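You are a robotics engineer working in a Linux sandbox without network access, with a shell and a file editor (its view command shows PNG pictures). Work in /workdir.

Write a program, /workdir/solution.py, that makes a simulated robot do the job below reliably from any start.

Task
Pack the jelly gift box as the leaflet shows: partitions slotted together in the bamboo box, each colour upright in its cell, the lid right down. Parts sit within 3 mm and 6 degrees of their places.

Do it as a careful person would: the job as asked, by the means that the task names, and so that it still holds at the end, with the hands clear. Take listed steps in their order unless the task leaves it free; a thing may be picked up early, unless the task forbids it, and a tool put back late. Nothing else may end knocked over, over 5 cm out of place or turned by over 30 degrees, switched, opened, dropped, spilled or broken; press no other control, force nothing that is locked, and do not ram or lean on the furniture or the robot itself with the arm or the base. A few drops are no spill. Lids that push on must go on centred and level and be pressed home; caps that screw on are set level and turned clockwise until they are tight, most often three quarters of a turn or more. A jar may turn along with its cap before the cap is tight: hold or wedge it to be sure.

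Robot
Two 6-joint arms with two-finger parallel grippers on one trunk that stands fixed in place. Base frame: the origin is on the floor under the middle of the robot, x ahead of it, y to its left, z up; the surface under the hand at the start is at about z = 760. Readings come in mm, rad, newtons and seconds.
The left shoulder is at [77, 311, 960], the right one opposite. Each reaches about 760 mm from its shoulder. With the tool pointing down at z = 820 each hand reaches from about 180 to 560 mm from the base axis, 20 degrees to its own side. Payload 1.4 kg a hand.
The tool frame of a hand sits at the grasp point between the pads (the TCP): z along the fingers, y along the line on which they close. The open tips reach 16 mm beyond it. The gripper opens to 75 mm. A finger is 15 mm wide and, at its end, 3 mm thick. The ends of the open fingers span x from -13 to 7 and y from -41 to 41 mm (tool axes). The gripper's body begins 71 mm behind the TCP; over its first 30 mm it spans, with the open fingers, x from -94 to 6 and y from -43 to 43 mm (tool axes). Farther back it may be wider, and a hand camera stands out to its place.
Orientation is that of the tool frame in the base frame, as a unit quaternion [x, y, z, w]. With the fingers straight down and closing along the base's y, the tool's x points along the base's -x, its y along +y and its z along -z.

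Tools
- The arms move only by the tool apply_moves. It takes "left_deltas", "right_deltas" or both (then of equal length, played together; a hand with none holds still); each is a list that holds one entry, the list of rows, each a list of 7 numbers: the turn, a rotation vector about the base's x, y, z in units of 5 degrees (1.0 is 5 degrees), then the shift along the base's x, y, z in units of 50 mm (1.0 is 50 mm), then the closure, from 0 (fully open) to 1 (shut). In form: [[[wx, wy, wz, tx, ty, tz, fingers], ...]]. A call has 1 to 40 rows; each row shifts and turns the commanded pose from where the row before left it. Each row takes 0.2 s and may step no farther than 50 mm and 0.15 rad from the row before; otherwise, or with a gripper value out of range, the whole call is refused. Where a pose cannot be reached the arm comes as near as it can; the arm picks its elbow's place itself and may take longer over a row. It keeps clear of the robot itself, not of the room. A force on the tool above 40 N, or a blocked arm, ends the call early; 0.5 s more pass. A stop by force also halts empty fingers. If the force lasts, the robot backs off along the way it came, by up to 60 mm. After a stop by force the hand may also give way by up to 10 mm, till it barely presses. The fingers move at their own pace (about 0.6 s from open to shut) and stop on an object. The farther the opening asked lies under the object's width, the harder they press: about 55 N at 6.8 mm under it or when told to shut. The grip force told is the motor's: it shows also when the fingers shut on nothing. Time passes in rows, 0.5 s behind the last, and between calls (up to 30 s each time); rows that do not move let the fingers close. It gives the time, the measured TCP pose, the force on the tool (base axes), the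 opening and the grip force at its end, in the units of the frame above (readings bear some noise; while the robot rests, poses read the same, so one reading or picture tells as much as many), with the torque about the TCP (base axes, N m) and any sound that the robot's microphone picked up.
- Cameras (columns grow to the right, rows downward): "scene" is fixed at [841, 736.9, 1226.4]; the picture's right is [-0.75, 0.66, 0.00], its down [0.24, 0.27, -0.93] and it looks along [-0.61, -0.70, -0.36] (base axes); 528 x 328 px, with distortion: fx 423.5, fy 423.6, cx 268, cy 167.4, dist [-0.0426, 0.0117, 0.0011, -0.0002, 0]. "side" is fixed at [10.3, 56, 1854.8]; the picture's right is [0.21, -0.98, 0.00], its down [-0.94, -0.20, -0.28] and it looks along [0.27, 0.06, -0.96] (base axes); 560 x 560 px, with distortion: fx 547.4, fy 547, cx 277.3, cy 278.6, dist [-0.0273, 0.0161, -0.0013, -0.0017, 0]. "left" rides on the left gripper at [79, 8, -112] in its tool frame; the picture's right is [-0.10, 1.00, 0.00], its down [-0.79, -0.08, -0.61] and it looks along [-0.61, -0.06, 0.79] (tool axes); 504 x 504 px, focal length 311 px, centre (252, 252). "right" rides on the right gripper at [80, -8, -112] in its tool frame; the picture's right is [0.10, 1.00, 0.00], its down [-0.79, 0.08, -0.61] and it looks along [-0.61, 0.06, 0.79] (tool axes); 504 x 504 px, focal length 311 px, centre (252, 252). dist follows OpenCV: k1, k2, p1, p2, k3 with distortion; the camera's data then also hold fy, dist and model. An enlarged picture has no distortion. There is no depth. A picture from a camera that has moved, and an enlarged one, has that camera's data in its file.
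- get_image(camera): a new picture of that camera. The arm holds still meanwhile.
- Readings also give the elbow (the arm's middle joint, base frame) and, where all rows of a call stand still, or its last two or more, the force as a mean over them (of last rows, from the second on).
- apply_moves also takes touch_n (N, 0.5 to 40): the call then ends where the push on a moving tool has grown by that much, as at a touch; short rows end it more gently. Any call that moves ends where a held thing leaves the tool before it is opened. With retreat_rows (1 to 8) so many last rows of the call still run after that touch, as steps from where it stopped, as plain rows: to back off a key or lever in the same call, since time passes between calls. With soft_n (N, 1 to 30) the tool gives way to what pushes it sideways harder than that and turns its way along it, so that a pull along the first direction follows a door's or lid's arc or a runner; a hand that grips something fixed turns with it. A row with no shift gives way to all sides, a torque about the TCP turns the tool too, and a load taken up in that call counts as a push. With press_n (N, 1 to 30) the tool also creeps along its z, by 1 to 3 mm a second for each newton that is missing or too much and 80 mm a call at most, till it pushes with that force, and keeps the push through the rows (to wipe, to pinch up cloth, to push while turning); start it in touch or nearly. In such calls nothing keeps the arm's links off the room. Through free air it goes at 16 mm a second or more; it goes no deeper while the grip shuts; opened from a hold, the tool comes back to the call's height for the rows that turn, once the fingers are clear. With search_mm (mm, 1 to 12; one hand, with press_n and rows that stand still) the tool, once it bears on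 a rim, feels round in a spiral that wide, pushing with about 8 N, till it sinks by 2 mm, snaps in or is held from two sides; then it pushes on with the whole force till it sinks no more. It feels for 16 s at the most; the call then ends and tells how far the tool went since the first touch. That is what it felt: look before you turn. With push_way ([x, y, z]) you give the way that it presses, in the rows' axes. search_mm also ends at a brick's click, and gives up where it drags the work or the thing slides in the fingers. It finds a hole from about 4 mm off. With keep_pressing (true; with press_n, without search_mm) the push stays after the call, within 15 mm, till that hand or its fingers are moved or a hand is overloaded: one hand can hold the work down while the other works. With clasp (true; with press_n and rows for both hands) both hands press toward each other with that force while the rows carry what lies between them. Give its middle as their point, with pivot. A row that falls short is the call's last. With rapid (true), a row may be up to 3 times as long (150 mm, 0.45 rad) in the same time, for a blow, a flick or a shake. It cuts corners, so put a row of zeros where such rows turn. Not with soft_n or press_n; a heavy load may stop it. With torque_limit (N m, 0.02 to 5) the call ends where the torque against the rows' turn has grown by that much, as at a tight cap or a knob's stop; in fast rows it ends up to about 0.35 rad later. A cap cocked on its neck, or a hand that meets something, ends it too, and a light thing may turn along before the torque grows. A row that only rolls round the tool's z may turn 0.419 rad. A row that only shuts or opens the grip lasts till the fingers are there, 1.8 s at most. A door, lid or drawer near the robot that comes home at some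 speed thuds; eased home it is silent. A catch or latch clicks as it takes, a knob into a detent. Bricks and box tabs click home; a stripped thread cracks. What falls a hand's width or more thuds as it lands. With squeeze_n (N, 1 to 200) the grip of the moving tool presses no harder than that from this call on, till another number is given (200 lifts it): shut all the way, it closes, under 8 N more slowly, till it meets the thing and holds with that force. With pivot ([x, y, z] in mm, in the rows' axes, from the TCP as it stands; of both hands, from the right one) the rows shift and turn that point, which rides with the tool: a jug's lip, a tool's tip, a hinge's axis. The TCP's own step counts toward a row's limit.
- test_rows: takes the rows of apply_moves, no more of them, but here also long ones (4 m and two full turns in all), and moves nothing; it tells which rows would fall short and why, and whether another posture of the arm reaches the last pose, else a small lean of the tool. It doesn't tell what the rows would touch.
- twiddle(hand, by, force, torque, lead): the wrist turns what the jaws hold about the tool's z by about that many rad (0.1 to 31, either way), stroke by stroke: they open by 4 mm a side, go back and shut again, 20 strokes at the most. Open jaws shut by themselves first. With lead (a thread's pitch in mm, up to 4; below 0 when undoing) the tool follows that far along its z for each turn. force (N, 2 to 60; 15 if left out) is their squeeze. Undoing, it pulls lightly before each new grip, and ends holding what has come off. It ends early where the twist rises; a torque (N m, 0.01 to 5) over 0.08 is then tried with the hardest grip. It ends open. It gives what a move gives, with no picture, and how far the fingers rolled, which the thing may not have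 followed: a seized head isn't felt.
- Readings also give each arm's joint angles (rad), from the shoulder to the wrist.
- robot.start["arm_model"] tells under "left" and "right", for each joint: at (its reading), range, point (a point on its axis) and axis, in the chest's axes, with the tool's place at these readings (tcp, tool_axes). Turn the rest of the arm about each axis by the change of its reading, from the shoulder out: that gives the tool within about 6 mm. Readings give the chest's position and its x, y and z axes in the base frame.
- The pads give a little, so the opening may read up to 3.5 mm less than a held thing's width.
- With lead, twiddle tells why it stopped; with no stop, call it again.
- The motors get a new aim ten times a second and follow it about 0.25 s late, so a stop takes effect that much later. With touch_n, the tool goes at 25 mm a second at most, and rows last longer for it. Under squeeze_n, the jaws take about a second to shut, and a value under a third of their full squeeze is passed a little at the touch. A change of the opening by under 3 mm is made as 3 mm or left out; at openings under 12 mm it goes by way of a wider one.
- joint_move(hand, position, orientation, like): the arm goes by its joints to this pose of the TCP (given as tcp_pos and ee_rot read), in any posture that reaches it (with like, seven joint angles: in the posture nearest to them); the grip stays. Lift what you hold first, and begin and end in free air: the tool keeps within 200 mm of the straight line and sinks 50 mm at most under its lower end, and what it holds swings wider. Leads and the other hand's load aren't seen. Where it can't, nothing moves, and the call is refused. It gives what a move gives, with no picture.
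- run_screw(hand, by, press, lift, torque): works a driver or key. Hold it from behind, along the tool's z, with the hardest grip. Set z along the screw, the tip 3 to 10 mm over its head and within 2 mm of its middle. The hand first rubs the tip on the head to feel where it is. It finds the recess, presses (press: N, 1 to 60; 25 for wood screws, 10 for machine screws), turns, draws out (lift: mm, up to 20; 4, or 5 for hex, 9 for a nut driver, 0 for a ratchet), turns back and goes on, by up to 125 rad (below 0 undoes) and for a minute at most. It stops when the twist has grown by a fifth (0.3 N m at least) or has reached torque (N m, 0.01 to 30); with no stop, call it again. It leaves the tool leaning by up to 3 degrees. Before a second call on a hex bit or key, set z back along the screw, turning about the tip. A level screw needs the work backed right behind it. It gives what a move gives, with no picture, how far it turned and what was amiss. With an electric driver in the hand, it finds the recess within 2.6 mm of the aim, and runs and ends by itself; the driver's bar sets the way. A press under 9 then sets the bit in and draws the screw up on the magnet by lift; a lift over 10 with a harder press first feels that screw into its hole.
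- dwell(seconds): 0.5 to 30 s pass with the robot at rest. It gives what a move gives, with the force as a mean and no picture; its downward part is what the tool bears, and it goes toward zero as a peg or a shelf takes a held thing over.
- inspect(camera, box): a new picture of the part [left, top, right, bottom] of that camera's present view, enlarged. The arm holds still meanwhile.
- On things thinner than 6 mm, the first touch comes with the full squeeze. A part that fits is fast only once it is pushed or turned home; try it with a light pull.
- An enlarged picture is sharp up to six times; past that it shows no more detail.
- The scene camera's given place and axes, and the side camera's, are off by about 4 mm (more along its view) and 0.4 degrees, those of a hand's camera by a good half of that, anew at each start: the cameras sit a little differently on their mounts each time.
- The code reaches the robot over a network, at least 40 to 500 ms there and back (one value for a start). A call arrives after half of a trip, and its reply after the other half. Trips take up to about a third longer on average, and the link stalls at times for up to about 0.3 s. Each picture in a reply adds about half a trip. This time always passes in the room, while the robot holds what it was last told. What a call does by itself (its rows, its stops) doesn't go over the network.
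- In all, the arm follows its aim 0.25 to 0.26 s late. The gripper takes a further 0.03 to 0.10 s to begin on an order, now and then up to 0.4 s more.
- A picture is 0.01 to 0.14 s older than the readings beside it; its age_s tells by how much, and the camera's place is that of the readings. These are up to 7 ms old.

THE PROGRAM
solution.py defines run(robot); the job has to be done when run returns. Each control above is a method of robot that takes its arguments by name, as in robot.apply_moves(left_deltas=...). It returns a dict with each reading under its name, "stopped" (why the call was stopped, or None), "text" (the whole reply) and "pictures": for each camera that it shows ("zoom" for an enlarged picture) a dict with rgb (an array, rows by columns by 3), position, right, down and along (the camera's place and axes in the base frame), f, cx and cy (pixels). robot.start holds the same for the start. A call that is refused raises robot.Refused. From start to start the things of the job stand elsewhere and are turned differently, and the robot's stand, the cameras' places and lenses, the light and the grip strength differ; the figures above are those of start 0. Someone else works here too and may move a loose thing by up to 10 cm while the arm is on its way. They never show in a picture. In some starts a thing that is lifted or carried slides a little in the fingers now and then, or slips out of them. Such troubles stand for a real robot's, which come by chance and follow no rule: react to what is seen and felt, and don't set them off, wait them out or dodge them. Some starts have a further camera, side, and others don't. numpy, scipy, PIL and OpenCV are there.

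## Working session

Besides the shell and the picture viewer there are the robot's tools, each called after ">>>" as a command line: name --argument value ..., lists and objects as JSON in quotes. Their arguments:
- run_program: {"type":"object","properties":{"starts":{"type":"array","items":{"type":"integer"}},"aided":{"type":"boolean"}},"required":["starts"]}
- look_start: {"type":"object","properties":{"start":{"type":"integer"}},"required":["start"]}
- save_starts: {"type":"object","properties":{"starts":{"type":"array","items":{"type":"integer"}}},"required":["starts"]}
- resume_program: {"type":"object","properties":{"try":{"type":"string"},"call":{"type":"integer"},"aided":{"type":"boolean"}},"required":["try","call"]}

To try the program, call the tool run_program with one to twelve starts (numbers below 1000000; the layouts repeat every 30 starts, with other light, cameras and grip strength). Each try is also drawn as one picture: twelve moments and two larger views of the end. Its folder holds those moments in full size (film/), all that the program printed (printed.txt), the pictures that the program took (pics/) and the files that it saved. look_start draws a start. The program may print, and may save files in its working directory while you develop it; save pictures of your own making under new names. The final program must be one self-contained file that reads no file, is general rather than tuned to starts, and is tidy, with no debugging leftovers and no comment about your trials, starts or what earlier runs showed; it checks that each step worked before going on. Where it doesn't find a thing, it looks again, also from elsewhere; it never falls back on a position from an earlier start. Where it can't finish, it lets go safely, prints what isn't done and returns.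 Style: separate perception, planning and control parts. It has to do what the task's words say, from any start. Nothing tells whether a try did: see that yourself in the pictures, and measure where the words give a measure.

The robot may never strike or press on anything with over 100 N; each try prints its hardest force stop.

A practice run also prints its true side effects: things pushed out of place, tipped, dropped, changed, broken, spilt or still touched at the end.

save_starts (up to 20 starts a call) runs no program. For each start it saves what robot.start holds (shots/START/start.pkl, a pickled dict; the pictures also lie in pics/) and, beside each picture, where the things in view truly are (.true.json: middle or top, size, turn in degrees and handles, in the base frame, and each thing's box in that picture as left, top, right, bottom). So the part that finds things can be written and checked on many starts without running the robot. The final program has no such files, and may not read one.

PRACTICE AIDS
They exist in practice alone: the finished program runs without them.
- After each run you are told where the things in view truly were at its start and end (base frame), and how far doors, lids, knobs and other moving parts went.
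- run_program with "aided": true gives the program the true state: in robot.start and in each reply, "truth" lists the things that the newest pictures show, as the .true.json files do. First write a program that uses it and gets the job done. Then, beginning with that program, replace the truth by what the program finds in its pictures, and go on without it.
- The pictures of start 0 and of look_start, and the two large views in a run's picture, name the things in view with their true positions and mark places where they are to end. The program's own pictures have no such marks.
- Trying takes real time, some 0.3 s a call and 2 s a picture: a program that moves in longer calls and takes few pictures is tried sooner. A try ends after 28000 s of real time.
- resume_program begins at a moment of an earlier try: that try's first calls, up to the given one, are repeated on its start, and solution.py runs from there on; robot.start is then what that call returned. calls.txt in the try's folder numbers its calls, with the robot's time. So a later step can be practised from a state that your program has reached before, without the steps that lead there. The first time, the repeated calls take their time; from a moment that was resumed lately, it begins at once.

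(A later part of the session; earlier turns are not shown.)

>>> run_program --starts '[60,61,62,63,64,65,66,67,68,69,70,74]' --aided true

```text
start 60: the program ran to its end; ended at 916 s after 456 calls; force stops 0; side effects: none; picture: runs/036_start60/film.png
truly, at the start (base frame, mm): bamboo box middle [400.0, 0.0, 773.0], turned -90.0 degrees; jelly cup middle [242.0, 333.0, 783.0], turned -86.0 degrees; jelly cup middle [246.0, 266.0, 783.0], turned -46.0 degrees; jelly cup middle [251.0, 199.0, 783.0], turned -6.0 degrees; jelly cup middle [304.0, 354.0, 783.0], turned 145.0 degrees; jelly cup middle [318.0, 204.0, 783.0], turned 114.0 degrees; jelly cup middle [375.0, 342.0, 783.0], turned 154.0 degrees; jelly cup middle [380.0, 275.0, 783.0], turned -166.0 degrees; jelly cup middle [391.0, 194.0, 783.0], turned 62.0 degrees; long partition middle [327.0, -261.0, 777.0], turned -87.0 degrees; short partition middle [225.0, -266.0, 777.0], turned -87.0 degrees; short partition middle [259.0, -264.0, 777.0], turned -87.0 degrees; short partition middle [293.0, -263.0, 777.0], turned -87.0 degrees; clear lid middle [432.0, -255.0, 799.0], turned -87.0 degrees; partition board middle [354.0, -259.0, 767.0], turned -87.0 degrees; blue jelly cup middle [313.0, 270.0, 783.0], turned 74.0 degrees
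truly, at the end (base frame, mm): bamboo box middle [403.0, 1.0, 773.0], turned -90.0 degrees; jelly cup middle [428.0, 28.0, 784.0], turned -112.0 degrees; jelly cup middle [427.0, 79.0, 784.0], turned -44.0 degrees; jelly cup middle [428.0, -77.0, 784.0], turned -25.0 degrees; jelly cup middle [376.0, 27.0, 784.0], turned 93.0 degrees; jelly cup middle [376.0, -25.0, 784.0], turned 89.0 degrees; jelly cup middle [375.0, 79.0, 784.0], turned 112.0 degrees; jelly cup middle [428.0, -25.0, 784.0], turned 157.0 degrees; jelly cup middle [376.0, -77.0, 784.0], turned 30.0 degrees; long partition middle [403.0, 1.0, 776.0], turned -90.0 degrees; short partition middle [403.0, -51.0, 776.0], turned -180.0 degrees; short partition middle [403.0, 1.0, 776.0], turned -180.0 degrees; short partition middle [403.0, 53.0, 776.0], turned -180.0 degrees; clear lid middle [402.0, 2.0, 798.0], turned -90.0 degrees; blue jelly cup middle [313.0, 270.0, 783.0], turned 74.0 degrees; jelly tray middle [313.0, 270.0, 766.0], turned -86.0 degrees

start 61: the program ran to its end; ended at 988 s after 470 calls; force stops 0; side effects: none; picture: runs/036_start61/film.png
truly, at the start (base frame, mm): bamboo box middle [406.0, -47.0, 773.0], turned -89.0 degrees; jelly cup middle [279.0, 298.0, 783.0], turned -103.0 degrees; jelly cup middle [263.0, 233.0, 783.0], turned -63.0 degrees; jelly cup middle [251.0, 154.0, 783.0], turned -34.0 degrees; jelly cup middle [344.0, 282.0, 783.0], turned 17.0 degrees; jelly cup middle [318.0, 135.0, 783.0], turned 72.0 degrees; jelly cup middle [409.0, 267.0, 783.0], turned 137.0 degrees; jelly cup middle [394.0, 202.0, 783.0], turned 177.0 degrees; jelly cup middle [378.0, 137.0, 783.0], turned -143.0 degrees; long partition middle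 [305.0, -311.0, 777.0], turned -88.0 degrees; short partition middle [203.0, -315.0, 777.0], turned -88.0 degrees; short partition middle [237.0, -314.0, 777.0], turned -88.0 degrees; short partition middle [271.0, -312.0, 777.0], turned -88.0 degrees; clear lid middle [480.0, -381.0, 798.0], turned -5.0 degrees; partition board middle [332.0, -310.0, 767.0], turned -88.0 degrees; blue jelly cup middle [329.0, 217.0, 783.0], turned 57.0 degrees
truly, at the end (base frame, mm): bamboo box middle [408.0, -47.0, 773.0], turned -89.0 degrees; jelly cup middle [433.0, -21.0, 784.0], turned -144.0 degrees; jelly cup middle [433.0, 31.0, 784.0], turned -81.0 degrees; jelly cup middle [435.0, -125.0, 784.0], turned -56.0 degrees; jelly cup middle [434.0, -72.0, 784.0], turned -25.0 degrees; jelly cup middle [382.0, -73.0, 784.0], turned 54.0 degrees; jelly cup middle [380.0, 30.0, 784.0], turned 103.0 degrees; jelly cup middle [381.0, -22.0, 784.0], turned 147.0 degrees; jelly cup middle [383.0, -126.0, 784.0], turned -169.0 degrees; long partition middle [408.0, -48.0, 776.0], turned 91.0 degrees; short partition middle [409.0, -100.0, 776.0], turned 1.0 degrees; short partition middle [408.0, -48.0, 776.0], turned 1.0 degrees; short partition middle [407.0, 5.0, 776.0], turned 1.0 degrees; clear lid middle [408.0, -47.0, 798.0], turned 91.0 degrees; partition board middle [355.0, -310.0, 767.0], turned -88.0 degrees; blue jelly cup middle [329.0, 217.0, 783.0], turned 57.0 degrees

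start 62: the program ran to its end; ended at 1229 s after 634 calls; force stops 0; side effects: none; picture: runs/036_start62/film.png
truly, at the start (base frame, mm): bamboo box middle [394.0, -111.0, 773.0], turned -90.0 degrees; jelly cup middle [227.0, 219.0, 783.0], turned -97.0 degrees; jelly cup middle [219.0, 153.0, 783.0], turned -57.0 degrees; jelly cup middle [211.0, 86.0, 783.0], turned -17.0 degrees; jelly cup middle [293.0, 212.0, 783.0], turned 23.0 degrees; jelly cup middle [278.0, 79.0, 783.0], turned 103.0 degrees; jelly cup middle [360.0, 204.0, 783.0], turned 143.0 degrees; jelly cup middle [352.0, 137.0, 783.0], turned -177.0 degrees; jelly cup middle [344.0, 71.0, 783.0], turned -137.0 degrees; long partition middle [278.0, -370.0, 777.0], turned -90.0 degrees; short partition middle [176.0, -370.0, 777.0], turned -90.0 degrees; short partition middle [210.0, -370.0, 777.0], turned -90.0 degrees; short partition middle [244.0, -370.0, 777.0], turned -90.0 degrees; clear lid middle [383.0, -370.0, 799.0], turned -90.0 degrees; blue jelly cup middle [285.0, 145.0, 783.0], turned 63.0 degrees; jelly tray middle [285.0, 145.0, 766.0], turned -97.0 degrees
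truly, at the end (base frame, mm): bamboo box middle [395.0, -111.0, 773.0], turned -89.0 degrees; jelly cup middle [420.0, -85.0, 784.0], turned -145.0 degrees; jelly cup middle [419.0, -33.0, 784.0], turned -76.0 degrees; jelly cup middle [367.0, -34.0, 784.0], turned -49.0 degrees; jelly cup middle [421.0, -137.0, 784.0], turned -21.0 degrees; jelly cup middle [369.0, -139.0, 784.0], turned 94.0 degrees; jelly cup middle [423.0, -189.0, 784.0], turned 90.0 degrees; jelly cup middle [369.0, -86.0, 784.0], turned 162.0 degrees; jelly cup middle [368.0, -190.0, 784.0], turned 133.0 degrees; long partition middle [395.0, -111.0, 776.0], turned 91.0 degrees; short partition middle [396.0, -164.0, 776.0], turned -179.0 degrees; short partition middle [395.0, -111.0, 776.0], turned 1.0 degrees; short partition middle [394.0, -59.0, 776.0], turned 1.0 degrees; clear lid middle [396.0, -110.0, 798.0], turned -89.0 degrees; partition board middle [323.0, -368.0, 767.0], turned -89.0 degrees; blue jelly cup middle [285.0, 145.0, 783.0], turned 63.0 degrees
Trying again: the purple cup is not where it was

start 63: the program ran to its end; ended at 1036 s after 488 calls; force stops 0; side effects: none; picture: runs/036_start63/film.png
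truly, at the start (base frame, mm): bamboo box middle [493.0, -6.0, 773.0], turned -85.0 degrees; jelly cup middle [364.0, 344.0, 783.0], turned -85.0 degrees; jelly cup middle [380.0, 268.0, 783.0], turned -170.0 degrees; jelly cup middle [375.0, 211.0, 783.0], turned -5.0 degrees; jelly cup middle [431.0, 350.0, 783.0], turned 35.0 degrees; jelly cup middle [441.0, 216.0, 783.0], turned 115.0 degrees; jelly cup middle [497.0, 355.0, 783.0], turned 155.0 degrees; jelly cup middle [503.0, 288.0, 783.0], turned -165.0 degrees; jelly cup middle [508.0, 221.0, 783.0], turned -125.0 degrees; long partition middle [431.0, -266.0, 777.0], turned -90.0 degrees; short partition middle [329.0, -266.0, 777.0], turned -90.0 degrees; short partition middle [363.0, -266.0, 777.0], turned -90.0 degrees; short partition middle [397.0, -266.0, 777.0], turned -90.0 degrees; clear lid middle [536.0, -267.0, 799.0], turned -90.0 degrees; partition board middle [458.0, -267.0, 767.0], turned -90.0 degrees; blue jelly cup middle [436.0, 283.0, 783.0], turned 75.0 degrees
truly, at the end (base frame, mm): bamboo box middle [413.0, 2.0, 773.0], turned -90.0 degrees; jelly cup middle [387.0, -25.0, 784.0], turned -139.0 degrees; jelly cup middle [440.0, 79.0, 784.0], turned 164.0 degrees; jelly cup middle [439.0, -77.0, 784.0], turned -35.0 degrees; jelly cup middle [387.0, 28.0, 784.0], turned -13.0 degrees; jelly cup middle [439.0, 28.0, 784.0], turned 90.0 degrees; jelly cup middle [387.0, 80.0, 784.0], turned 112.0 degrees; jelly cup middle [439.0, -23.0, 784.0], turned 155.0 degrees; jelly cup middle [386.0, -76.0, 784.0], turned -165.0 degrees; long partition middle [414.0, 2.0, 776.0], turned -90.0 degrees; short partition middle [414.0, -50.0, 776.0], turned 180.0 degrees; short partition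 middle [413.0, 2.0, 776.0], turned 180.0 degrees; short partition middle [414.0, 54.0, 776.0], turned 180.0 degrees; clear lid middle [413.0, 2.0, 798.0], turned -90.0 degrees; blue jelly cup middle [436.0, 283.0, 783.0], turned 75.0 degrees; partition board middle [458.0, -267.0, 767.0], turned -90.0 degrees

start 64: the program ran to its end; ended at 1075 s after 527 calls; force stops 0; side effects: none; picture: runs/036_start64/film.png
truly, at the start (base frame, mm): bamboo box middle [443.0, -56.0, 773.0], turned -73.0 degrees; jelly cup middle [310.0, 279.0, 783.0], turned -96.0 degrees; jelly cup middle [303.0, 212.0, 783.0], turned -56.0 degrees; jelly cup middle [296.0, 146.0, 783.0], turned -16.0 degrees; jelly cup middle [377.0, 272.0, 783.0], turned 24.0 degrees; jelly cup middle [363.0, 139.0, 783.0], turned 104.0 degrees; jelly cup middle [444.0, 265.0, 783.0], turned 144.0 degrees; jelly cup middle [436.0, 198.0, 783.0], turned -176.0 degrees; jelly cup middle [429.0, 131.0, 783.0], turned -136.0 degrees; long partition middle [378.0, -320.0, 777.0], turned -90.0 degrees; short partition middle [276.0, -320.0, 777.0], turned -90.0 degrees; short partition middle [310.0, -320.0, 777.0], turned -90.0 degrees; short partition middle [344.0, -320.0, 777.0], turned -90.0 degrees; clear lid middle [483.0, -320.0, 799.0], turned -90.0 degrees; blue jelly cup middle [370.0, 205.0, 783.0], turned 64.0 degrees; jelly tray middle [370.0, 205.0, 766.0], turned -96.0 degrees
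truly, at the end (base frame, mm): bamboo box middle [387.0, -51.0, 773.0], turned -90.0 degrees; jelly cup middle [412.0, -24.0, 784.0], turned -135.0 degrees; jelly cup middle [413.0, 27.0, 784.0], turned -74.0 degrees; jelly cup middle [414.0, -129.0, 784.0], turned -50.0 degrees; jelly cup middle [414.0, -76.0, 784.0], turned -19.0 degrees; jelly cup middle [361.0, -77.0, 784.0], turned 80.0 degrees; jelly cup middle [361.0, 28.0, 784.0], turned 105.0 degrees; jelly cup middle [361.0, -24.0, 784.0], turned 151.0 degrees; jelly cup middle [362.0, -129.0, 784.0], turned -165.0 degrees; long partition middle [387.0, -51.0, 776.0], turned 90.0 degrees; short partition middle [388.0, -103.0, 776.0], turned 0.0 degrees; short partition middle [388.0, -51.0, 776.0], turned 0.0 degrees; short partition middle [388.0, 1.0, 776.0], turned 1.0 degrees; clear lid middle [386.0, -52.0, 798.0], turned -90.0 degrees; partition board middle [406.0, -320.0, 767.0], turned -90.0 degrees; blue jelly cup middle [370.0, 205.0, 783.0], turned 64.0 degrees
Trying again: the lid is not where it was

start 65: the program ran to its end; ended at 1180 s after 572 calls; force stops 0; side effects: none; picture: runs/036_start65/film.png
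truly, at the start (base frame, mm): bamboo box middle [549.0, -105.0, 773.0], turned -99.0 degrees; jelly cup middle [437.0, 212.0, 783.0], turned -79.0 degrees; jelly cup middle [417.0, 153.0, 783.0], turned -47.0 degrees; jelly cup middle [420.0, 86.0, 783.0], turned -7.0 degrees; jelly cup middle [490.0, 242.0, 783.0], turned -168.0 degrees; jelly cup middle [487.0, 90.0, 783.0], turned 113.0 degrees; jelly cup middle [547.0, 227.0, 783.0], turned 153.0 degrees; jelly cup middle [568.0, 166.0, 783.0], turned 46.0 degrees; jelly cup middle [554.0, 93.0, 783.0], turned -127.0 degrees; long partition middle [460.0, -368.0, 777.0], turned -89.0 degrees; short partition middle [358.0, -369.0, 777.0], turned -89.0 degrees; short partition middle [392.0, -369.0, 777.0], turned -89.0 degrees; short partition middle [426.0, -368.0, 777.0], turned -89.0 degrees; clear lid middle [612.0, -426.0, 799.0], turned -174.0 degrees; partition board middle [487.0, -367.0, 767.0], turned -89.0 degrees; blue jelly cup middle [484.0, 157.0, 783.0], turned 73.0 degrees
truly, at the end (base frame, mm): bamboo box middle [396.0, -99.0, 773.0], turned -90.0 degrees; jelly cup middle [371.0, -124.0, 784.0], turned -119.0 degrees; jelly cup middle [370.0, -176.0, 784.0], turned -92.0 degrees; jelly cup middle [421.0, -176.0, 784.0], turned -42.0 degrees; jelly cup middle [422.0, -125.0, 784.0], turned 138.0 degrees; jelly cup middle [422.0, -72.0, 784.0], turned 93.0 degrees; jelly cup middle [370.0, -21.0, 784.0], turned 116.0 degrees; jelly cup middle [370.0, -73.0, 784.0], turned 7.0 degrees; jelly cup middle [422.0, -21.0, 784.0], turned -145.0 degrees; long partition middle [396.0, -99.0, 776.0], turned 90.0 degrees; short partition middle [396.0, -151.0, 776.0], turned 0.0 degrees; short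 partition middle [396.0, -47.0, 776.0], turned 0.0 degrees; short partition middle [396.0, -99.0, 776.0], turned 0.0 degrees; clear lid middle [397.0, -98.0, 798.0], turned -90.0 degrees; partition board middle [485.0, -367.0, 767.0], turned -89.0 degrees; blue jelly cup middle [484.0, 157.0, 783.0], turned 73.0 degrees
Trying again: the orange cup is not seen in the hand
Trying again: the right arm stopped: stopped in row 14 (right hand): the held thing left the tool; the commanded pose is now the measured one
While backing off: the lid is not in the hand

start 66: the program ran to its end; ended at 1152 s after 488 calls; force stops 0; side effects: none; picture: runs/036_start66/film.png
truly, at the start (base frame, mm): bamboo box middle [564.0, 70.0, 773.0], turned -105.0 degrees; jelly cup middle [407.0, 393.0, 783.0], turned -173.0 degrees; jelly cup middle [422.0, 323.0, 783.0], turned -46.0 degrees; jelly cup middle [427.0, 256.0, 783.0], turned -6.0 degrees; jelly cup middle [485.0, 394.0, 783.0], turned 34.0 degrees; jelly cup middle [494.0, 260.0, 783.0], turned 114.0 degrees; jelly cup middle [561.0, 405.0, 783.0], turned 74.0 degrees; jelly cup middle [556.0, 332.0, 783.0], turned -166.0 degrees; jelly cup middle [561.0, 265.0, 783.0], turned -126.0 degrees; long partition middle [477.0, -224.0, 777.0], turned -91.0 degrees; short partition middle [375.0, -223.0, 777.0], turned -91.0 degrees; short partition middle [409.0, -223.0, 777.0], turned -91.0 degrees; short partition middle [443.0, -223.0, 777.0], turned -91.0 degrees; clear lid middle [582.0, -225.0, 799.0], turned -91.0 degrees; blue jelly cup middle [489.0, 327.0, 783.0], turned 74.0 degrees; partition board middle [504.0, -224.0, 767.0], turned -91.0 degrees
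truly, at the end (base frame, mm): bamboo box middle [427.0, 53.0, 773.0], turned -91.0 degrees; jelly cup middle [454.0, 79.0, 784.0], turned 140.0 degrees; jelly cup middle [454.0, 132.0, 784.0], turned -75.0 degrees; jelly cup middle [452.0, -25.0, 784.0], turned -40.0 degrees; jelly cup middle [401.0, 81.0, 784.0], turned -13.0 degrees; jelly cup middle [401.0, 28.0, 784.0], turned 79.0 degrees; jelly cup middle [401.0, 132.0, 784.0], turned 34.0 degrees; jelly cup middle [452.0, 27.0, 784.0], turned 155.0 degrees; jelly cup middle [399.0, -24.0, 784.0], turned -168.0 degrees; long partition middle [427.0, 53.0, 776.0], turned -91.0 degrees; short partition middle [426.0, 2.0, 776.0], turned 179.0 degrees; short partition middle [428.0, 105.0, 776.0], turned 179.0 degrees; short partition middle [428.0, 53.0, 776.0], turned 179.0 degrees; clear lid middle [427.0, 55.0, 798.0], turned -91.0 degrees; blue jelly cup middle [489.0, 327.0, 783.0], turned 74.0 degrees; jelly tray middle [489.0, 327.0, 766.0], turned -86.0 degrees

start 67: the program ran to its end; ended at 1168 s after 556 calls; force stops 0; side effects: none; picture: runs/036_start67/film.png
truly, at the start (base frame, mm): bamboo box middle [500.0, 0.0, 773.0], turned -90.0 degrees; jelly cup middle [370.0, 327.0, 783.0], turned -86.0 degrees; jelly cup middle [374.0, 260.0, 783.0], turned -46.0 degrees; jelly cup middle [370.0, 188.0, 783.0], turned 159.0 degrees; jelly cup middle [437.0, 331.0, 783.0], turned 34.0 degrees; jelly cup middle [460.0, 201.0, 783.0], turned -110.0 degrees; jelly cup middle [504.0, 336.0, 783.0], turned 154.0 degrees; jelly cup middle [508.0, 269.0, 783.0], turned -166.0 degrees; jelly cup middle [526.0, 216.0, 783.0], turned 13.0 degrees; long partition middle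 [428.0, -270.0, 777.0], turned -90.0 degrees; short partition middle [326.0, -270.0, 777.0], turned -90.0 degrees; short partition middle [360.0, -270.0, 777.0], turned -90.0 degrees; short partition middle [394.0, -270.0, 777.0], turned -90.0 degrees; clear lid middle [537.0, -252.0, 799.0], turned 85.0 degrees; blue jelly cup middle [441.0, 264.0, 783.0], turned 74.0 degrees; jelly tray middle [441.0, 264.0, 766.0], turned -86.0 degrees
truly, at the end (base frame, mm): bamboo box middle [370.0, -3.0, 773.0], turned -90.0 degrees; jelly cup middle [395.0, 24.0, 784.0], turned -135.0 degrees; jelly cup middle [344.0, -81.0, 784.0], turned -93.0 degrees; jelly cup middle [395.0, -80.0, 784.0], turned 129.0 degrees; jelly cup middle [343.0, 23.0, 784.0], turned -15.0 degrees; jelly cup middle [344.0, -30.0, 784.0], turned -147.0 degrees; jelly cup middle [346.0, 75.0, 784.0], turned 110.0 degrees; jelly cup middle [396.0, -29.0, 784.0], turned 152.0 degrees; jelly cup middle [397.0, 74.0, 784.0], turned -12.0 degrees; long partition middle [371.0, -3.0, 776.0], turned -90.0 degrees; short partition middle [370.0, -55.0, 776.0], turned 179.0 degrees; short partition middle [371.0, 48.0, 776.0], turned 180.0 degrees; short partition middle [370.0, -3.0, 776.0], turned 180.0 degrees; clear lid middle [371.0, -3.0, 798.0], turned 90.0 degrees; blue jelly cup middle [441.0, 264.0, 783.0], turned 74.0 degrees; jelly tray middle [441.0, 264.0, 766.0], turned -86.0 degrees

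start 68: the program ran to its end; ended at 1061 s after 488 calls; force stops 0; side effects: none; picture: runs/036_start68/film.png
truly, at the start (base frame, mm): bamboo box middle [445.0, 47.0, 773.0], turned -92.0 degrees; jelly cup middle [327.0, 373.0, 783.0], turned -96.0 degrees; jelly cup middle [320.0, 306.0, 783.0], turned -56.0 degrees; jelly cup middle [314.0, 239.0, 783.0], turned -16.0 degrees; jelly cup middle [394.0, 366.0, 783.0], turned 24.0 degrees; jelly cup middle [383.0, 220.0, 783.0], turned -154.0 degrees; jelly cup middle [460.0, 359.0, 783.0], turned 144.0 degrees; jelly cup middle [454.0, 292.0, 783.0], turned -176.0 degrees; jelly cup middle [447.0, 226.0, 783.0], turned -136.0 degrees; long partition middle [378.0, -220.0, 777.0], turned -90.0 degrees; short partition middle [276.0, -220.0, 777.0], turned -90.0 degrees; short partition middle [310.0, -220.0, 777.0], turned -90.0 degrees; short partition middle [344.0, -220.0, 777.0], turned -90.0 degrees; clear lid middle [483.0, -220.0, 799.0], turned -90.0 degrees; blue jelly cup middle [387.0, 299.0, 783.0], turned 64.0 degrees; jelly tray middle [387.0, 299.0, 766.0], turned -96.0 degrees
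truly, at the end (base frame, mm): bamboo box middle [381.0, 54.0, 773.0], turned -91.0 degrees; jelly cup middle [354.0, 29.0, 784.0], turned -153.0 degrees; jelly cup middle [407.0, 132.0, 784.0], turned -82.0 degrees; jelly cup middle [405.0, -24.0, 784.0], turned -44.0 degrees; jelly cup middle [354.0, 81.0, 784.0], turned -24.0 degrees; jelly cup middle [407.0, 80.0, 784.0], turned -173.0 degrees; jelly cup middle [355.0, 132.0, 784.0], turned 106.0 degrees; jelly cup middle [406.0, 29.0, 784.0], turned 148.0 degrees; jelly cup middle [355.0, -23.0, 784.0], turned -172.0 degrees; long partition middle [381.0, 54.0, 776.0], turned -91.0 degrees; short partition middle [381.0, 2.0, 776.0], turned 179.0 degrees; short partition middle [381.0, 54.0, 776.0], turned 179.0 degrees; short partition middle [382.0, 105.0, 776.0], turned 179.0 degrees; clear lid middle [382.0, 54.0, 798.0], turned -91.0 degrees; blue jelly cup middle [387.0, 299.0, 783.0], turned 64.0 degrees; jelly tray middle [387.0, 299.0, 766.0], turned -96.0 degrees
Trying again: the long partition is held up

start 69: the program ran to its end; ended at 1024 s after 527 calls; force stops 0; side effects: none; picture: runs/036_start69/film.png
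truly, at the start (base frame, mm): bamboo box middle [451.0, -48.0, 773.0], turned -90.0 degrees; jelly cup middle [329.0, 269.0, 783.0], turned -93.0 degrees; jelly cup middle [320.0, 175.0, 783.0], turned 102.0 degrees; jelly cup middle [326.0, 118.0, 783.0], turned 166.0 degrees; jelly cup middle [395.0, 266.0, 783.0], turned 27.0 degrees; jelly cup middle [389.0, 132.0, 783.0], turned 107.0 degrees; jelly cup middle [462.0, 262.0, 783.0], turned 147.0 degrees; jelly cup middle [459.0, 195.0, 783.0], turned -173.0 degrees; jelly cup middle [455.0, 128.0, 783.0], turned -133.0 degrees; long partition middle [378.0, -320.0, 777.0], turned -90.0 degrees; short partition middle [276.0, -320.0, 777.0], turned -90.0 degrees; short partition middle [310.0, -320.0, 777.0], turned -90.0 degrees; short partition middle [344.0, -320.0, 777.0], turned -90.0 degrees; clear lid middle [483.0, -320.0, 799.0], turned -90.0 degrees; blue jelly cup middle [392.0, 199.0, 783.0], turned 67.0 degrees; partition board middle [405.0, -320.0, 767.0], turned -90.0 degrees
truly, at the end (base frame, mm): bamboo box middle [392.0, -50.0, 773.0], turned -90.0 degrees; jelly cup middle [366.0, -75.0, 784.0], turned -138.0 degrees; jelly cup middle [418.0, 29.0, 784.0], turned 90.0 degrees; jelly cup middle [419.0, -127.0, 784.0], turned 137.0 degrees; jelly cup middle [418.0, -74.0, 784.0], turned -15.0 degrees; jelly cup middle [418.0, -23.0, 784.0], turned 92.0 degrees; jelly cup middle [365.0, 29.0, 784.0], turned 110.0 degrees; jelly cup middle [366.0, -23.0, 784.0], turned 154.0 degrees; jelly cup middle [366.0, -126.0, 784.0], turned -164.0 degrees; long partition middle [392.0, -49.0, 776.0], turned 90.0 degrees; short partition middle [392.0, -101.0, 776.0], turned 0.0 degrees; short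 partition middle [392.0, -49.0, 776.0], turned 0.0 degrees; short partition middle [392.0, 3.0, 776.0], turned 0.0 degrees; clear lid middle [392.0, -48.0, 798.0], turned -90.0 degrees; partition board middle [406.0, -320.0, 767.0], turned -90.0 degrees; blue jelly cup middle [392.0, 199.0, 783.0], turned 67.0 degrees

start 70: the program ran to its end; ended at 933 s after 475 calls; force stops 0; side effects: none; picture: runs/036_start70/film.png
truly, at the start (base frame, mm): bamboo box middle [508.0, -11.0, 773.0], turned -88.0 degrees; jelly cup middle [359.0, 337.0, 783.0], turned -91.0 degrees; jelly cup middle [358.0, 270.0, 783.0], turned -51.0 degrees; jelly cup middle [356.0, 203.0, 783.0], turned -11.0 degrees; jelly cup middle [426.0, 336.0, 783.0], turned 29.0 degrees; jelly cup middle [423.0, 202.0, 783.0], turned 109.0 degrees; jelly cup middle [493.0, 335.0, 783.0], turned 149.0 degrees; jelly cup middle [492.0, 268.0, 783.0], turned -171.0 degrees; jelly cup middle [490.0, 201.0, 783.0], turned -131.0 degrees; long partition middle [432.0, -270.0, 777.0], turned -91.0 degrees; short partition middle [330.0, -267.0, 777.0], turned -91.0 degrees; short partition middle [364.0, -268.0, 777.0], turned -91.0 degrees; short partition middle [398.0, -269.0, 777.0], turned -91.0 degrees; clear lid middle [537.0, -272.0, 799.0], turned -91.0 degrees; blue jelly cup middle [425.0, 269.0, 783.0], turned 69.0 degrees; jelly tray middle [425.0, 269.0, 766.0], turned -91.0 degrees
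truly, at the end (base frame, mm): bamboo box middle [391.0, 2.0, 773.0], turned -92.0 degrees; jelly cup middle [419.0, 28.0, 784.0], turned -138.0 degrees; jelly cup middle [420.0, 80.0, 784.0], turned -78.0 degrees; jelly cup middle [415.0, -76.0, 784.0], turned -39.0 degrees; jelly cup middle [366.0, 29.0, 784.0], turned -20.0 degrees; jelly cup middle [364.0, -22.0, 784.0], turned 76.0 degrees; jelly cup middle [367.0, 81.0, 784.0], turned 107.0 degrees; jelly cup middle [416.0, -24.0, 784.0], turned 149.0 degrees; jelly cup middle [363.0, -74.0, 784.0], turned -170.0 degrees; long partition middle [392.0, 2.0, 776.0], turned -92.0 degrees; short partition middle [390.0, -51.0, 776.0], turned 178.0 degrees; short partition middle [391.0, 2.0, 776.0], turned 178.0 degrees; short partition middle [393.0, 54.0, 776.0], turned 178.0 degrees; clear lid middle [391.0, 3.0, 798.0], turned -92.0 degrees; blue jelly cup middle [425.0, 269.0, 783.0], turned 69.0 degrees; jelly tray middle [425.0, 269.0, 766.0], turned -91.0 degrees

start 74: the program ran to its end; ended at 1178 s after 531 calls; force stops 0; side effects: none; picture: runs/036_start74/film.png
truly, at the start (base frame, mm): bamboo box middle [499.0, -94.0, 773.0], turned -71.0 degrees; jelly cup middle [376.0, 244.0, 783.0], turned -93.0 degrees; jelly cup middle [372.0, 177.0, 783.0], turned -53.0 degrees; jelly cup middle [369.0, 110.0, 783.0], turned -13.0 degrees; jelly cup middle [443.0, 241.0, 783.0], turned 27.0 degrees; jelly cup middle [435.0, 107.0, 783.0], turned 107.0 degrees; jelly cup middle [509.0, 237.0, 783.0], turned 147.0 degrees; jelly cup middle [506.0, 170.0, 783.0], turned -173.0 degrees; jelly cup middle [516.0, 86.0, 783.0], turned -150.0 degrees; long partition middle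 [428.0, -370.0, 777.0], turned -90.0 degrees; short partition middle [326.0, -370.0, 777.0], turned -90.0 degrees; short partition middle [360.0, -370.0, 777.0], turned -90.0 degrees; short partition middle [394.0, -370.0, 777.0], turned -90.0 degrees; clear lid middle [533.0, -370.0, 799.0], turned -90.0 degrees; blue jelly cup middle [439.0, 174.0, 783.0], turned 67.0 degrees; jelly tray middle [439.0, 174.0, 766.0], turned -93.0 degrees
truly, at the end (base frame, mm): bamboo box middle [391.0, -95.0, 773.0], turned -90.0 degrees; jelly cup middle [364.0, -121.0, 784.0], turned -136.0 degrees; jelly cup middle [417.0, -18.0, 784.0], turned -74.0 degrees; jelly cup middle [416.0, -173.0, 784.0], turned -52.0 degrees; jelly cup middle [365.0, -68.0, 784.0], turned -12.0 degrees; jelly cup middle [416.0, -69.0, 784.0], turned 87.0 degrees; jelly cup middle [365.0, -18.0, 784.0], turned 105.0 degrees; jelly cup middle [416.0, -120.0, 784.0], turned 142.0 degrees; jelly cup middle [363.0, -173.0, 784.0], turned 169.0 degrees; long partition middle [391.0, -95.0, 776.0], turned 90.0 degrees; short partition middle [391.0, -147.0, 776.0], turned -1.0 degrees; short partition middle [391.0, -95.0, 776.0], turned 0.0 degrees; short partition middle [391.0, -43.0, 776.0], turned 0.0 degrees; clear lid middle [391.0, -94.0, 798.0], turned -91.0 degrees; partition board middle [455.0, -370.0, 767.0], turned -90.0 degrees; blue jelly cup middle [439.0, 174.0, 783.0], turned 67.0 degrees
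Trying again: the green cup is not where it was
```

```bash
cd /workdir; python rep.py 36 | sed -E 's/\(slid \[[^]]*\]\) ?/s/g; s/\|(red|pur|gre|ora) ([01]\.[0-9])\/0\.[0-9] //g' | cut -c1-620; awk '/===== lid 0/,0' runs/036_start65/log.txt | cut -c1-200 | head -50
```

```text
start60 122 pics cal66:1.24 |lon L-2.,-0. 0.1/1.1 |sho L-2.4,0.1 0.2/1.4 |sho L-1.9,0.2 0.1/0.2 |sho L-2.5,-0.4 0.1/0.1 |pur s1.1/0.1 |lid 1.7/0.4
     moved: #007 clear lid [-29.  11.   0.]
start61 123 pics cal66:0.97 |lon L-2.1,-0.2 0.1/1.1 |sho L-1.2,0.1 0.1/0.6 |sho L-0.5,-0.2 0.1/0.9 |sho L0.1,-0.1 0.2/0.5 |red 164.8/0.0 |red1 0.3/0.2 |gre ss0.7/0.1 |pur s0.4/0.1 |lid 0.3/0.6
     moved: #017 clear lid [21.  0.  0.]; #018 partition board [23.  0.  0.]
start62 158 pics cal66:1.06 |lon L-1.7,0.1 0.1/1.0 |sho L-0.4,-1. 0.2/0.5 |sho L-0.4,-0.2 0.1/0.4 |sho L0.1,-0.3 0.1/0.5 |red 164.9/0.1 |red1 1.0/0.0 |pur <purple cup is not where it was> |pur1 155.6/0.1 |pur2 1.7/0.2 |gre 116.5/0.0 |gre1 0.7/0.1 |red s0.6/0.1 |lid 2.2/3.0 |lid1 1.9/0.6
     moved: #017 clear lid [19.  2.  0.]; #017 partition board [19.  2.  0.]
start63 144 pics cal66:1.00 |lon cal66:1.32 L-2.4,-0.2 0.0/1.1 |sho L-2.6,0.1 0.4/1.2 |sho L0.2,-0.8 0.1/0.9 |sho L1.,-0.5 0.1/0.1 |lid 0.5/0.4
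     moved: #016 bamboo box [-82.   6.   0.]
start64 138 pics cal66:1.15 |lon cal66:1.15 L-1.6,0.3 0.0/0.7 |sho L-1.4,-0.5 0.3/0.9 |sho L-1.4,-0. 0.2/0.5 |sho L-1.2,-0.1 0.0/0.1 |red 165.4/0.0 |red1 0.3/0.1 |lid <lid is not where it was> |lid1 0.6/1.2
     moved: #016 bamboo box [-58.   3.   0.]; #130 clear lid [-26.  16.   0.]
start65 159 pics cal65:1.16 |lon cal66:1.16 L-1.5,0. 0.1/0.5 |sho L-1.6,-0.2 0.2/0.7 |sho L-1.8,0.1 0.0/0.3 |sho L-0.6,-0.3 0.1/0.1 |red 164.8/0.1 |red1 1.2/0.1 |pur 156.8/0.1 |pur1 0.9/0.1 |gre 116.6/0.0 |gre1 0.4/0.2 |ora s<orange cup is not seen in hand> |ora1 [EVENT unseen] 0.5/0.2 |gre ss0.3/0.1 |lid [EVENT stop stopped in row 14 (right hand): the held thing left the tool; the commanded pose is now the measured one [-0.1  0.2 -0.4] [ 512.9 -439.6  881.2  170.6   21.  -173. ]] <right arm stopped: stopped in row 14 (right hand): held thin> [EVENT lost lid 0.0 [ 518.2 -438.6  838.1    0.2    1.4    7. ]] <While
     moved: #016 bamboo box [-155.    6.    0.]; #154 clear lid [-82. -13.   0.]
start66 136 pics cal66:0.90 |lon cal66:1.01 L-1.6,0.2 0.0/1.1 |sho L-0.2,-0.3 [EVENT unseen] 0.2/0.6 |sho L-1.5,0. 0.1/0.2 |sho L-0.3,-0.1 0.0/0.4 |red s0.3/0.1 |pur s1.0/0.2 |gre s0.2/0.1 |ora s0.5/0.1 |ora s0.9/0.1 |gre s1.8/0.1 |pur s1.7/0.2 |red s1.4/0.2 |lid 1.8/0.7
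     moved: #016 bamboo box [-140.  -19.    0.]
start67 161 pics cal66:1.32 |lon cal66:1.40 L-4.2,0.2 0.0/1.1 |sho L-4.9,0.1 s0.1/1.0 |sho L-2.6,-0.5 0.1/0.6 |sho L-2.3,-0.7 0.0/0.8 |ora s1.3/0.2 |ora 2.0/0.1 |gre s1.1/0.1 |ora 2.1/0.2 |lid 0.6/1.2
     moved: #016 bamboo box [-132.   -3.    0.]
start68 134 pics cal66:0.93 |lon cal66:0.76 L-2.,0.2 <long is held up> |lon1 L0.2,0. 0.1/1.0 |sho L-2.,0.1 0.1/0.5 |sho L-1.9,0.1 0.1/0.2 |sho L-0.5,-0.6 0.1/0.3 |pur s1.2/0.2 |gre s1.6/0.1 |pur s1.3/0.1 |lid s0.8/1.4
     moved: #016 bamboo box [-65.   2.   0.]
start69 153 pics cal66:0.83 |lon cal66:0.88 L-1.1,-0.2 0.1/1.2 |sho L-0.3,-0.3 0.3/0.9 |sho L-0.4,-0.3 0.1/0.3 |sho L0.2,-0.2 0.0/0.4 |red 164.7/0.0 |red1 0.4/0.2 |lid 0.9/0.9
     moved: #016 bamboo box [-61.  -2.   0.]
start70 132 pics cal66:1.02 |lon cal66:1.46 L-2.4,0. 0.2/1.1 |sho L-2.3,-0.2 0.1/0.6 |sho L-1.3,-0.5 0.1/0.2 |sho L-0.3,-0.3 0.1/0.3 |pur s1.2/0.1 |lid 1.2/0.4
     moved: #016 bamboo box [-119.   12.    0.]
start74 147 pics cal66:0.88 |lon cal66:0.98 L-0.1,-0.1 0.1/0.7 |sho L-0.6,-0.1 0.3/1.0 |sho L-0.7,-0.2 0.1/0.7 |sho L-0.4,-0.2 0.1/0.7 |red 164.5/0.1 |red1 1.0/0.1 |pur 156.7/0.1 |pur1 s1.0/0.1 |gre 116.2/0.0 |gre1 s1.0/0.1 |gre <green cup is not where it was> |gre1 1.5/0.1 |lid 1.5/0.8
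     moved: #016 bamboo box [-112.   -4.    0.]
===== lid 0
    #152 LID [ 622.  -428.6  765.5    0.1   -0.1 -173. ] 0.84 62 err [11.  -2.7  0. ] yaw -174.0 tilt 0 
    #153 LID [ 622.9 -428.5  764.6   -0.1   -0.4    7. ] 0.74 58 err [11.6 -2.4 -0.9] yaw -174.0 tilt 0 
stroke 1.0 [ 0.4 -0.9 -0.8 -0.5  4.2 -6.8]
at grip [ 0.2 -1.4 -2.3] lean 0
gripped 19.6 [ 0.  -1.1  1.8]
EVENT stop stopped in row 14 (right hand): the held thing left the tool; the commanded pose is now the measured one [-0.1  0.2 -0.4] [ 512.9 -439.6  881.2  170.6   21.  -173. ]
PRINT Trying again: the right arm stopped: stopped in row 14 (right hand): the held thing left the tool; the commanded pose is now the measured one
EVENT lost lid 0.0 [ 518.2 -438.6  838.1    0.2    1.4    7. ]
PRINT While backing off: the lid is not in the hand
===== lid 1
    #154 LID [ 539.1 -442.2  764.6    0.5    0.6 -171.6] 0.74 59 err [10.5 -3.5 -0.9] yaw -172.0 tilt 0 
    #155 LID [ 540.4 -442.6  765.2    0.     0.4 -172.3] 1.00 53 err [11.6 -3.6 -0.3] yaw -172.0 tilt 0 
stroke 1.6 [-1.1 -0.9  2.1 -0.   4.8  0.8]
at grip [ 0.  -0.4  0.9] lean 0
gripped 46.8 [ 0.4 -0.   3.9]
    #156 LID [ 401.9 -100.1  816.9   -0.1    0.3  -89.5] 0.91 60 err [ 9.1 -0.  -0.6] yaw -90.0 tilt 0 
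held moved [-0.3 -0.9 -0.   0.3  0.2  0.2]
    #156 BOX [405.6 -99.1 759.2  -0.2   0.2 -89.7] 0.96 256 err [ 9.7 -0.1 -0.3] yaw -90.0 tilt 0 
line up 7.9 [ 1.1 -3.9 52.8 -0.1  0.1  0.2]
stroke 3.4 [  2.    1.5   1.1   8.2 -10.4   1.9]
stroke 0.5 [-0.3  0.5 -1.1 -2.1 -6.2  4. ]
    #157 LID [405.2 -99.6 795.1  -0.2   0.6 -89.8] 0.88 58 err [ 9.6 -0.5 -0.4] yaw -90.0 tilt 0 
held moved [ 0.  -0.1  0.1 -0.1 -0.   0. ]
    #157 BOX [405.5 -99.4 759.3  -0.2   0.2 -89.8] 0.97 237 err [ 9.6 -0.4 -0.2] yaw -90.0 tilt 0 
line up 0.6 [ 0.3 -0.4 30.8 -0.4 -0.  -0.1]
lowered [ 0.6 -0.1 -8.  -3.5  0.7  0.4] [-0.1 -0.5  7.3]
    #158 BOX [405.9 -98.8 759.3  -0.1   0.1 -89.9] 0.99 314 err [10.   0.2 -0.2] yaw -90.0 tilt 0 
    #158 LID [405.9 -98.1 765.2  -0.4   0.1 -89.8] 0.87 74 err [8.9 0.1 0.7] yaw -90.0 tilt 0 
seated 1.0 0.9 [-0.7 -0.1  0.8  0.  -0.3  0. ]
```

```bash
cd /workdir && awk '/===== long partition 0/,/===== short partition 0/' runs/036_start68/log.txt | cut -c1-200 | head -70
```

```text
===== long partition 0
    #15 BOX [449.   50.2 758.1  -0.1   0.2 -90.9] 0.99 157 err [ 4.1  3.2 -1.4] yaw -92.0 tilt 0 
stroke 1.6 [ 1.2  1.  -0.2 -0.4 -3.4  0.1]
box pinched 6.5
    #16 BOX [384.3  53.1 760.4   0.1   0.2 -89.4] 1.00 205 err [4.4 4.1 0.9] yaw -91.0 tilt 0 
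    #17 BOX [384.4  52.8 759.2   0.2  -0.3 -89.6] 0.98 191 err [ 4.4  3.7 -0.3] yaw -91.0 tilt 0 
    #18 BOX [384.4  53.3 759.9   0.1  -0.1 -89.5] 1.00 143 err [4.4 4.3 0.4] yaw -91.0 tilt 0 
    #19 BOX [384.8  53.  760.2  -0.    0.2 -89.5] 0.99 162 err [4.9 4.  0.7] yaw -91.0 tilt 0 
    #20 BOX [384.7  53.2 759.3   0.1   0.  -89.8] 0.98 178 err [ 4.7  4.2 -0.2] yaw -91.0 tilt 0 
    #21 BOX [384.5  53.  759.4   0.4   0.3 -89.5] 1.00 188 err [ 4.6  3.9 -0.1] yaw -91.0 tilt 0 
    #22 BOX [385.2  52.3 760.    0.    0.1 -89.6] 0.98 190 err [5.2 3.3 0.5] yaw -91.0 tilt 0 
    #23 BOX [384.6  52.2 760.5  -0.2   0.1 -89.7] 0.99 197 err [4.6 3.3 1. ] yaw -91.0 tilt 0 
    #24 BOX [383.9  51.9 760.1  -0.1   0.2 -89.7] 1.00 164 err [3.9 2.9 0.6] yaw -91.0 tilt 0 
    #25 BOX [385.2  51.6 759.6   0.   -0.2 -89.5] 1.00 147 err [5.1 2.6 0.1] yaw -91.0 tilt 0 
    #26 BOX [385.   51.9 760.3  -0.2   0.2 -89.6] 0.96 200 err [5.  2.9 0.8] yaw -91.0 tilt 0 
    #27 BOX [384.8  52.6 759.6   0.2   0.3 -89.5] 1.00 244 err [4.8 3.5 0.1] yaw -91.0 tilt 0 
    #28 BOX [385.4  51.6 760.4  -0.2   0.3 -89.7] 1.00 217 err [5.4 2.6 0.9] yaw -91.0 tilt 0 
calibrated 6 6 [384.9  53.  759.5   0.    0.  -89.8] [0.8 0.5 0.8 1.  1.2 0.4 0.6 0.6 1.1 0.6 0.6 0.4] 0.76
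    #29 LONG [ 382.8 -220.   766.2   -0.    -0.   -88.7] 1.00 84 err [ 4.8 -0.   0.2] yaw -90.0 tilt 0 ['0.83', '0.87']
    #29 LONG [ 282.4 -256.6  766.2    0.     0.   -88.9] 0.78 42 err [-95.6 -36.6   0.2] yaw -90.0 tilt 0 ['0.00']
    #30 LONG [ 384.2 -218.5  766.4   -0.     0.    91. ] 0.90 75 err [6.2 1.5 0.4] yaw -90.0 tilt 0 ['0.10', '0.87']
stroke 1.9 [1.7 0.7 0.7 0.2 0.8 3.7]
at grip [0.1 0.7 0.1] lean 0
gripped 2.0 [0.2 0.3 0.7]
    #31 LONG [386.1  52.4 842.6  -2.4  -0.   90.4] 1.00 22 err [4.1 3.9 2.5] yaw -91.0 tilt 3 ['0.94']
held moved [ 1.1  0.2 -0.1 -0.  -0.  -0.1]
    #31 BOX [383.7  52.4 760.   -0.1   0.1 -89.5] 1.00 178 err [3.7 3.4 0.5] yaw -91.0 tilt 0 
stroke 0.7 [-0.2  0.7 -0.5  5.2  4.3  1.4]
levelled [-1.4 -1.8 -7.8] [-1.1 -1.4  5.2] [-0.   0.  -2.   0.7  0.2  0. ]
    #32 LONG [329.6  50.7 792.8  -0.6   0.6  90.3] 1.00 22 err [3.7 3.8 0.8] yaw -91.0 tilt 1 ['0.82']
held moved [ 0.2  0.3 -0.  -0.  -0.  -0. ]
    #32 BOX [383.4  53.8 760.2   0.1  -0.  -89.6] 0.93 128 err [3.4 4.8 0.7] yaw -91.0 tilt 0 
line up 54.1 [-2.7 53.8 27.6  0.6  0.7 -0.2]
stroke 1.5 [ 0.2  1.6  0.6 -3.3  2.9 -1.6]
stroke 1.4 [ 0.2  1.   0.8  6.6 -7.   3.7]
stroke 0.8 [-0.2 -0.5 -1.5 -0.5  0.1 -1.7]
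    #33 LONG [382.6  52.8 798.2  -2.3   0.   90.7] 1.00 22 err [3.6 4.3 0.1] yaw -90.0 tilt 2 ['0.97']
held moved [ 0.2 -0.  -0.1 -0.  -0.  -0. ]
    #33 BOX [383.4  53.1 759.9  -0.   -0.  -89.5] 0.99 164 err [3.4 4.1 0.4] yaw -91.0 tilt 0 
line up 1.6 [-0.3  0.8 33.2  0.   2.3  0.2]
stroke 1.5 [ 0.2 -1.2 -1.3 -2.9  6.2 -3.7]
stroke 1.8 [-0.8  0.8 -0.2  2.7  3.2  4.7]
stroke 0.6 [ 0.2 -0.3  0.  -5.7  0.4  1.7]
    #34 LONG [382.6  52.1 796.4  -2.2  -0.   90.4] 1.00 22 err [ 3.6  4.5 -0.6] yaw -91.0 tilt 2 ['0.97']
held moved [ 0.   0.  -0.1 -0.  -0.  -0. ]
    #34 BOX [383.4  53.1 759.7   0.   -0.  -89.5] 1.00 167 err [3.4 4.1 0.2] yaw -91.0 tilt 0 
line up 0.9 [-1.   0.8 31.6 -0.   2.2 -0. ]
lowered [ 1.5  0.4  0.7  9.6 -6.5 -1. ] [-0.1 -0.4  1.5]
lowered [ 0.9  2.9  0.4 12.4 -9.4  1.7] [ -9.1 -11.4   0.1]
lowered [ 1.4  1.3 -8.6 15.6  1.9 -2.4] [3.4 4.9 3.8]
PRINT Trying again: the long partition is held up
===== long partition 1
    #35 LONG [382.5  51.8 837.4  -2.6   0.1  90.8] 1.00 22 err [4.5 3.3 0.3] yaw -90.0 tilt 3 ['0.85']
held moved [ 0.   0.  -0.1 -0.  -0.  -0. ]
    #35 BOX [383.8  56.1 760.   -0.1   0.  -89.7] 1.00 193 err [3.8 3.1 0.5] yaw -91.0 tilt 0 
stroke 1.2 [-0.   1.   2.4  1.  -2.7 -2.8]
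levelled [ 0.4 -1.4 -5.7] [-0.8 -1.2  5.8] [ 0.  -0.   0.2  0.1  0.   0. ]
    #36 LONG [329.7  57.2 795.   -0.2   0.3  90.4] 1.00 22 err [3.8 3.2 1. ] yaw -91.0 tilt 1 ['0.67']
held moved [-0.2  0.1 -0.  -0.  -0.   0. ]
    #36 BOX [383.8  57.3 760.6   0.1  -0.1 -89.8] 0.93 161 err [3.8 4.3 1.1] yaw -91.0 tilt 0 
line up 54.4 [ 0.2 54.  29.5  0.4  0.3  0.2]
stroke 1.0 [-0.2 -0.9  0.5 -2.2 -2.9  0.2]
stroke 0.8 [ 0.2 -0.6  0.7 -2.3 -0.2  3.1]
    #37 LONG [383.1  56.3 796.3  -2.2   0.   90.1] 1.00 22 err [4.1 3.8 0.3] yaw -91.0 tilt 2 ['0.96']
held moved [ 0.2 -0.  -0.1 -0.  -0.  -0. ]
    #37 BOX [383.7  56.8 760.    0.    0.  -89.7] 0.99 164 err [3.7 3.8 0.5] yaw -91.0 tilt 0 
line up 1.2 [-0.4  0.5 31.3  0.   2.3 -0.2]
stroke 2.3 [ 1.1  1.1  2.9 10.4 -6.7  1.5]
stroke 1.5 [ 0.6  1.1  0.1  1.9 -1.  -1.2]
stroke 1.4 [-0.8 -0.2 -2.3 -2.4  6.1 -3.8]
```

```bash
cd /workdir && grep -B6 "left the tool" runs/*/log.txt | cut -c1-220 | grep -v "^--" | head -40; echo; for f in runs/0{29,31,32,34,35,36}_*/log.txt; do awk '/===== lid/,0' $f | grep gripped | awk '{printf "%s ", $2}'; done
```

```text
runs/031_start15/log.txt-===== lid 0
runs/031_start15/log.txt-    #157 LID [ 587.9 -238.1  763.2   -0.6    0.7   -5. ] 0.80 63 err [ 7.3 16.2 -2.3] yaw -7.0 tilt 0 
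runs/031_start15/log.txt-    #158 LID [ 588.1 -238.6  761.4   -0.7    0.7   -5. ] 0.77 60 err [ 7.5 15.8 -4.1] yaw -7.0 tilt 0 
runs/031_start15/log.txt-stroke 1.0 [ 0.9 -0.2  1.7  3.2  1.6  3.2]
runs/031_start15/log.txt-at grip [-0.  -0.  -1.2] lean 0
runs/031_start15/log.txt-gripped 19.6 [ 0.2 -0.3  3. ]
runs/031_start15/log.txt:PRINT STOP stopped in row 4 (right hand): the held thing left the tool; the commanded pose is now the measured one time_s: 1229.0
runs/031_start15/log.txt-right_finger_force: 32.6
runs/031_start15/log.txt-right_joint angles: [0.115, 0.834, 0.0, 1.031, 0.885, 1.705, 0.239]
runs/031_start15/log.txt-right_elbow: [274.0, -275.1, 1137.2]
runs/031_start15/log.txt-right joints allow a turn about the tool's z of: [1.745, -2.269]
runs/031_start15/log.txt-chest position: [0.2, 0.2, 960.0]
runs/031_start15/log.txt-chest axes: [[1.0, 0.0, 0.0], [0.0, 1.0, 0.0], [0.0, 0.0, 1.0]]
runs/031_start15/log.txt:stopped in row 4 (right hand): the held thing left the tool; the commanded pose is now the measured one
runs/031_start15/log.txt:PRINT Trying again: the right arm stopped: stopped in row 4 (right hand): the held thing left the tool; the commanded pose is now the measured one
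runs/036_start65/log.txt-===== lid 0
runs/036_start65/log.txt-    #152 LID [ 622.  -428.6  765.5    0.1   -0.1 -173. ] 0.84 62 err [11.  -2.7  0. ] yaw -174.0 tilt 0 
runs/036_start65/log.txt-    #153 LID [ 622.9 -428.5  764.6   -0.1   -0.4    7. ] 0.74 58 err [11.6 -2.4 -0.9] yaw -174.0 tilt 0 
runs/036_start65/log.txt-stroke 1.0 [ 0.4 -0.9 -0.8 -0.5  4.2 -6.8]
runs/036_start65/log.txt-at grip [ 0.2 -1.4 -2.3] lean 0
runs/036_start65/log.txt-gripped 19.6 [ 0.  -1.1  1.8]
runs/036_start65/log.txt:EVENT stop stopped in row 14 (right hand): the held thing left the tool; the commanded pose is now the measured one [-0.1  0.2 -0.4] [ 512.9 -439.6  881.2  170.6   21.  -173. ]
runs/036_start65/log.txt:PRINT Trying again: the right arm stopped: stopped in row 14 (right hand): the held thing left the tool; the commanded pose is now the measured one

46.7 46.8 46.6 46.8 19.6 46.9 46.6 19.7 46.8 46.8 46.6 46.7 46.7 46.7 19.6 46.7 46.6 19.8 46.7 46.7 46.6 46.6 46.6 46.8 46.8 19.6 46.6 46.8 46.6 46.6 46.8 46.8 46.7 46.7 46.7 46.8 19.6 46.8 46.8 46.8 46.6 46.8 46.7 46.8 
```

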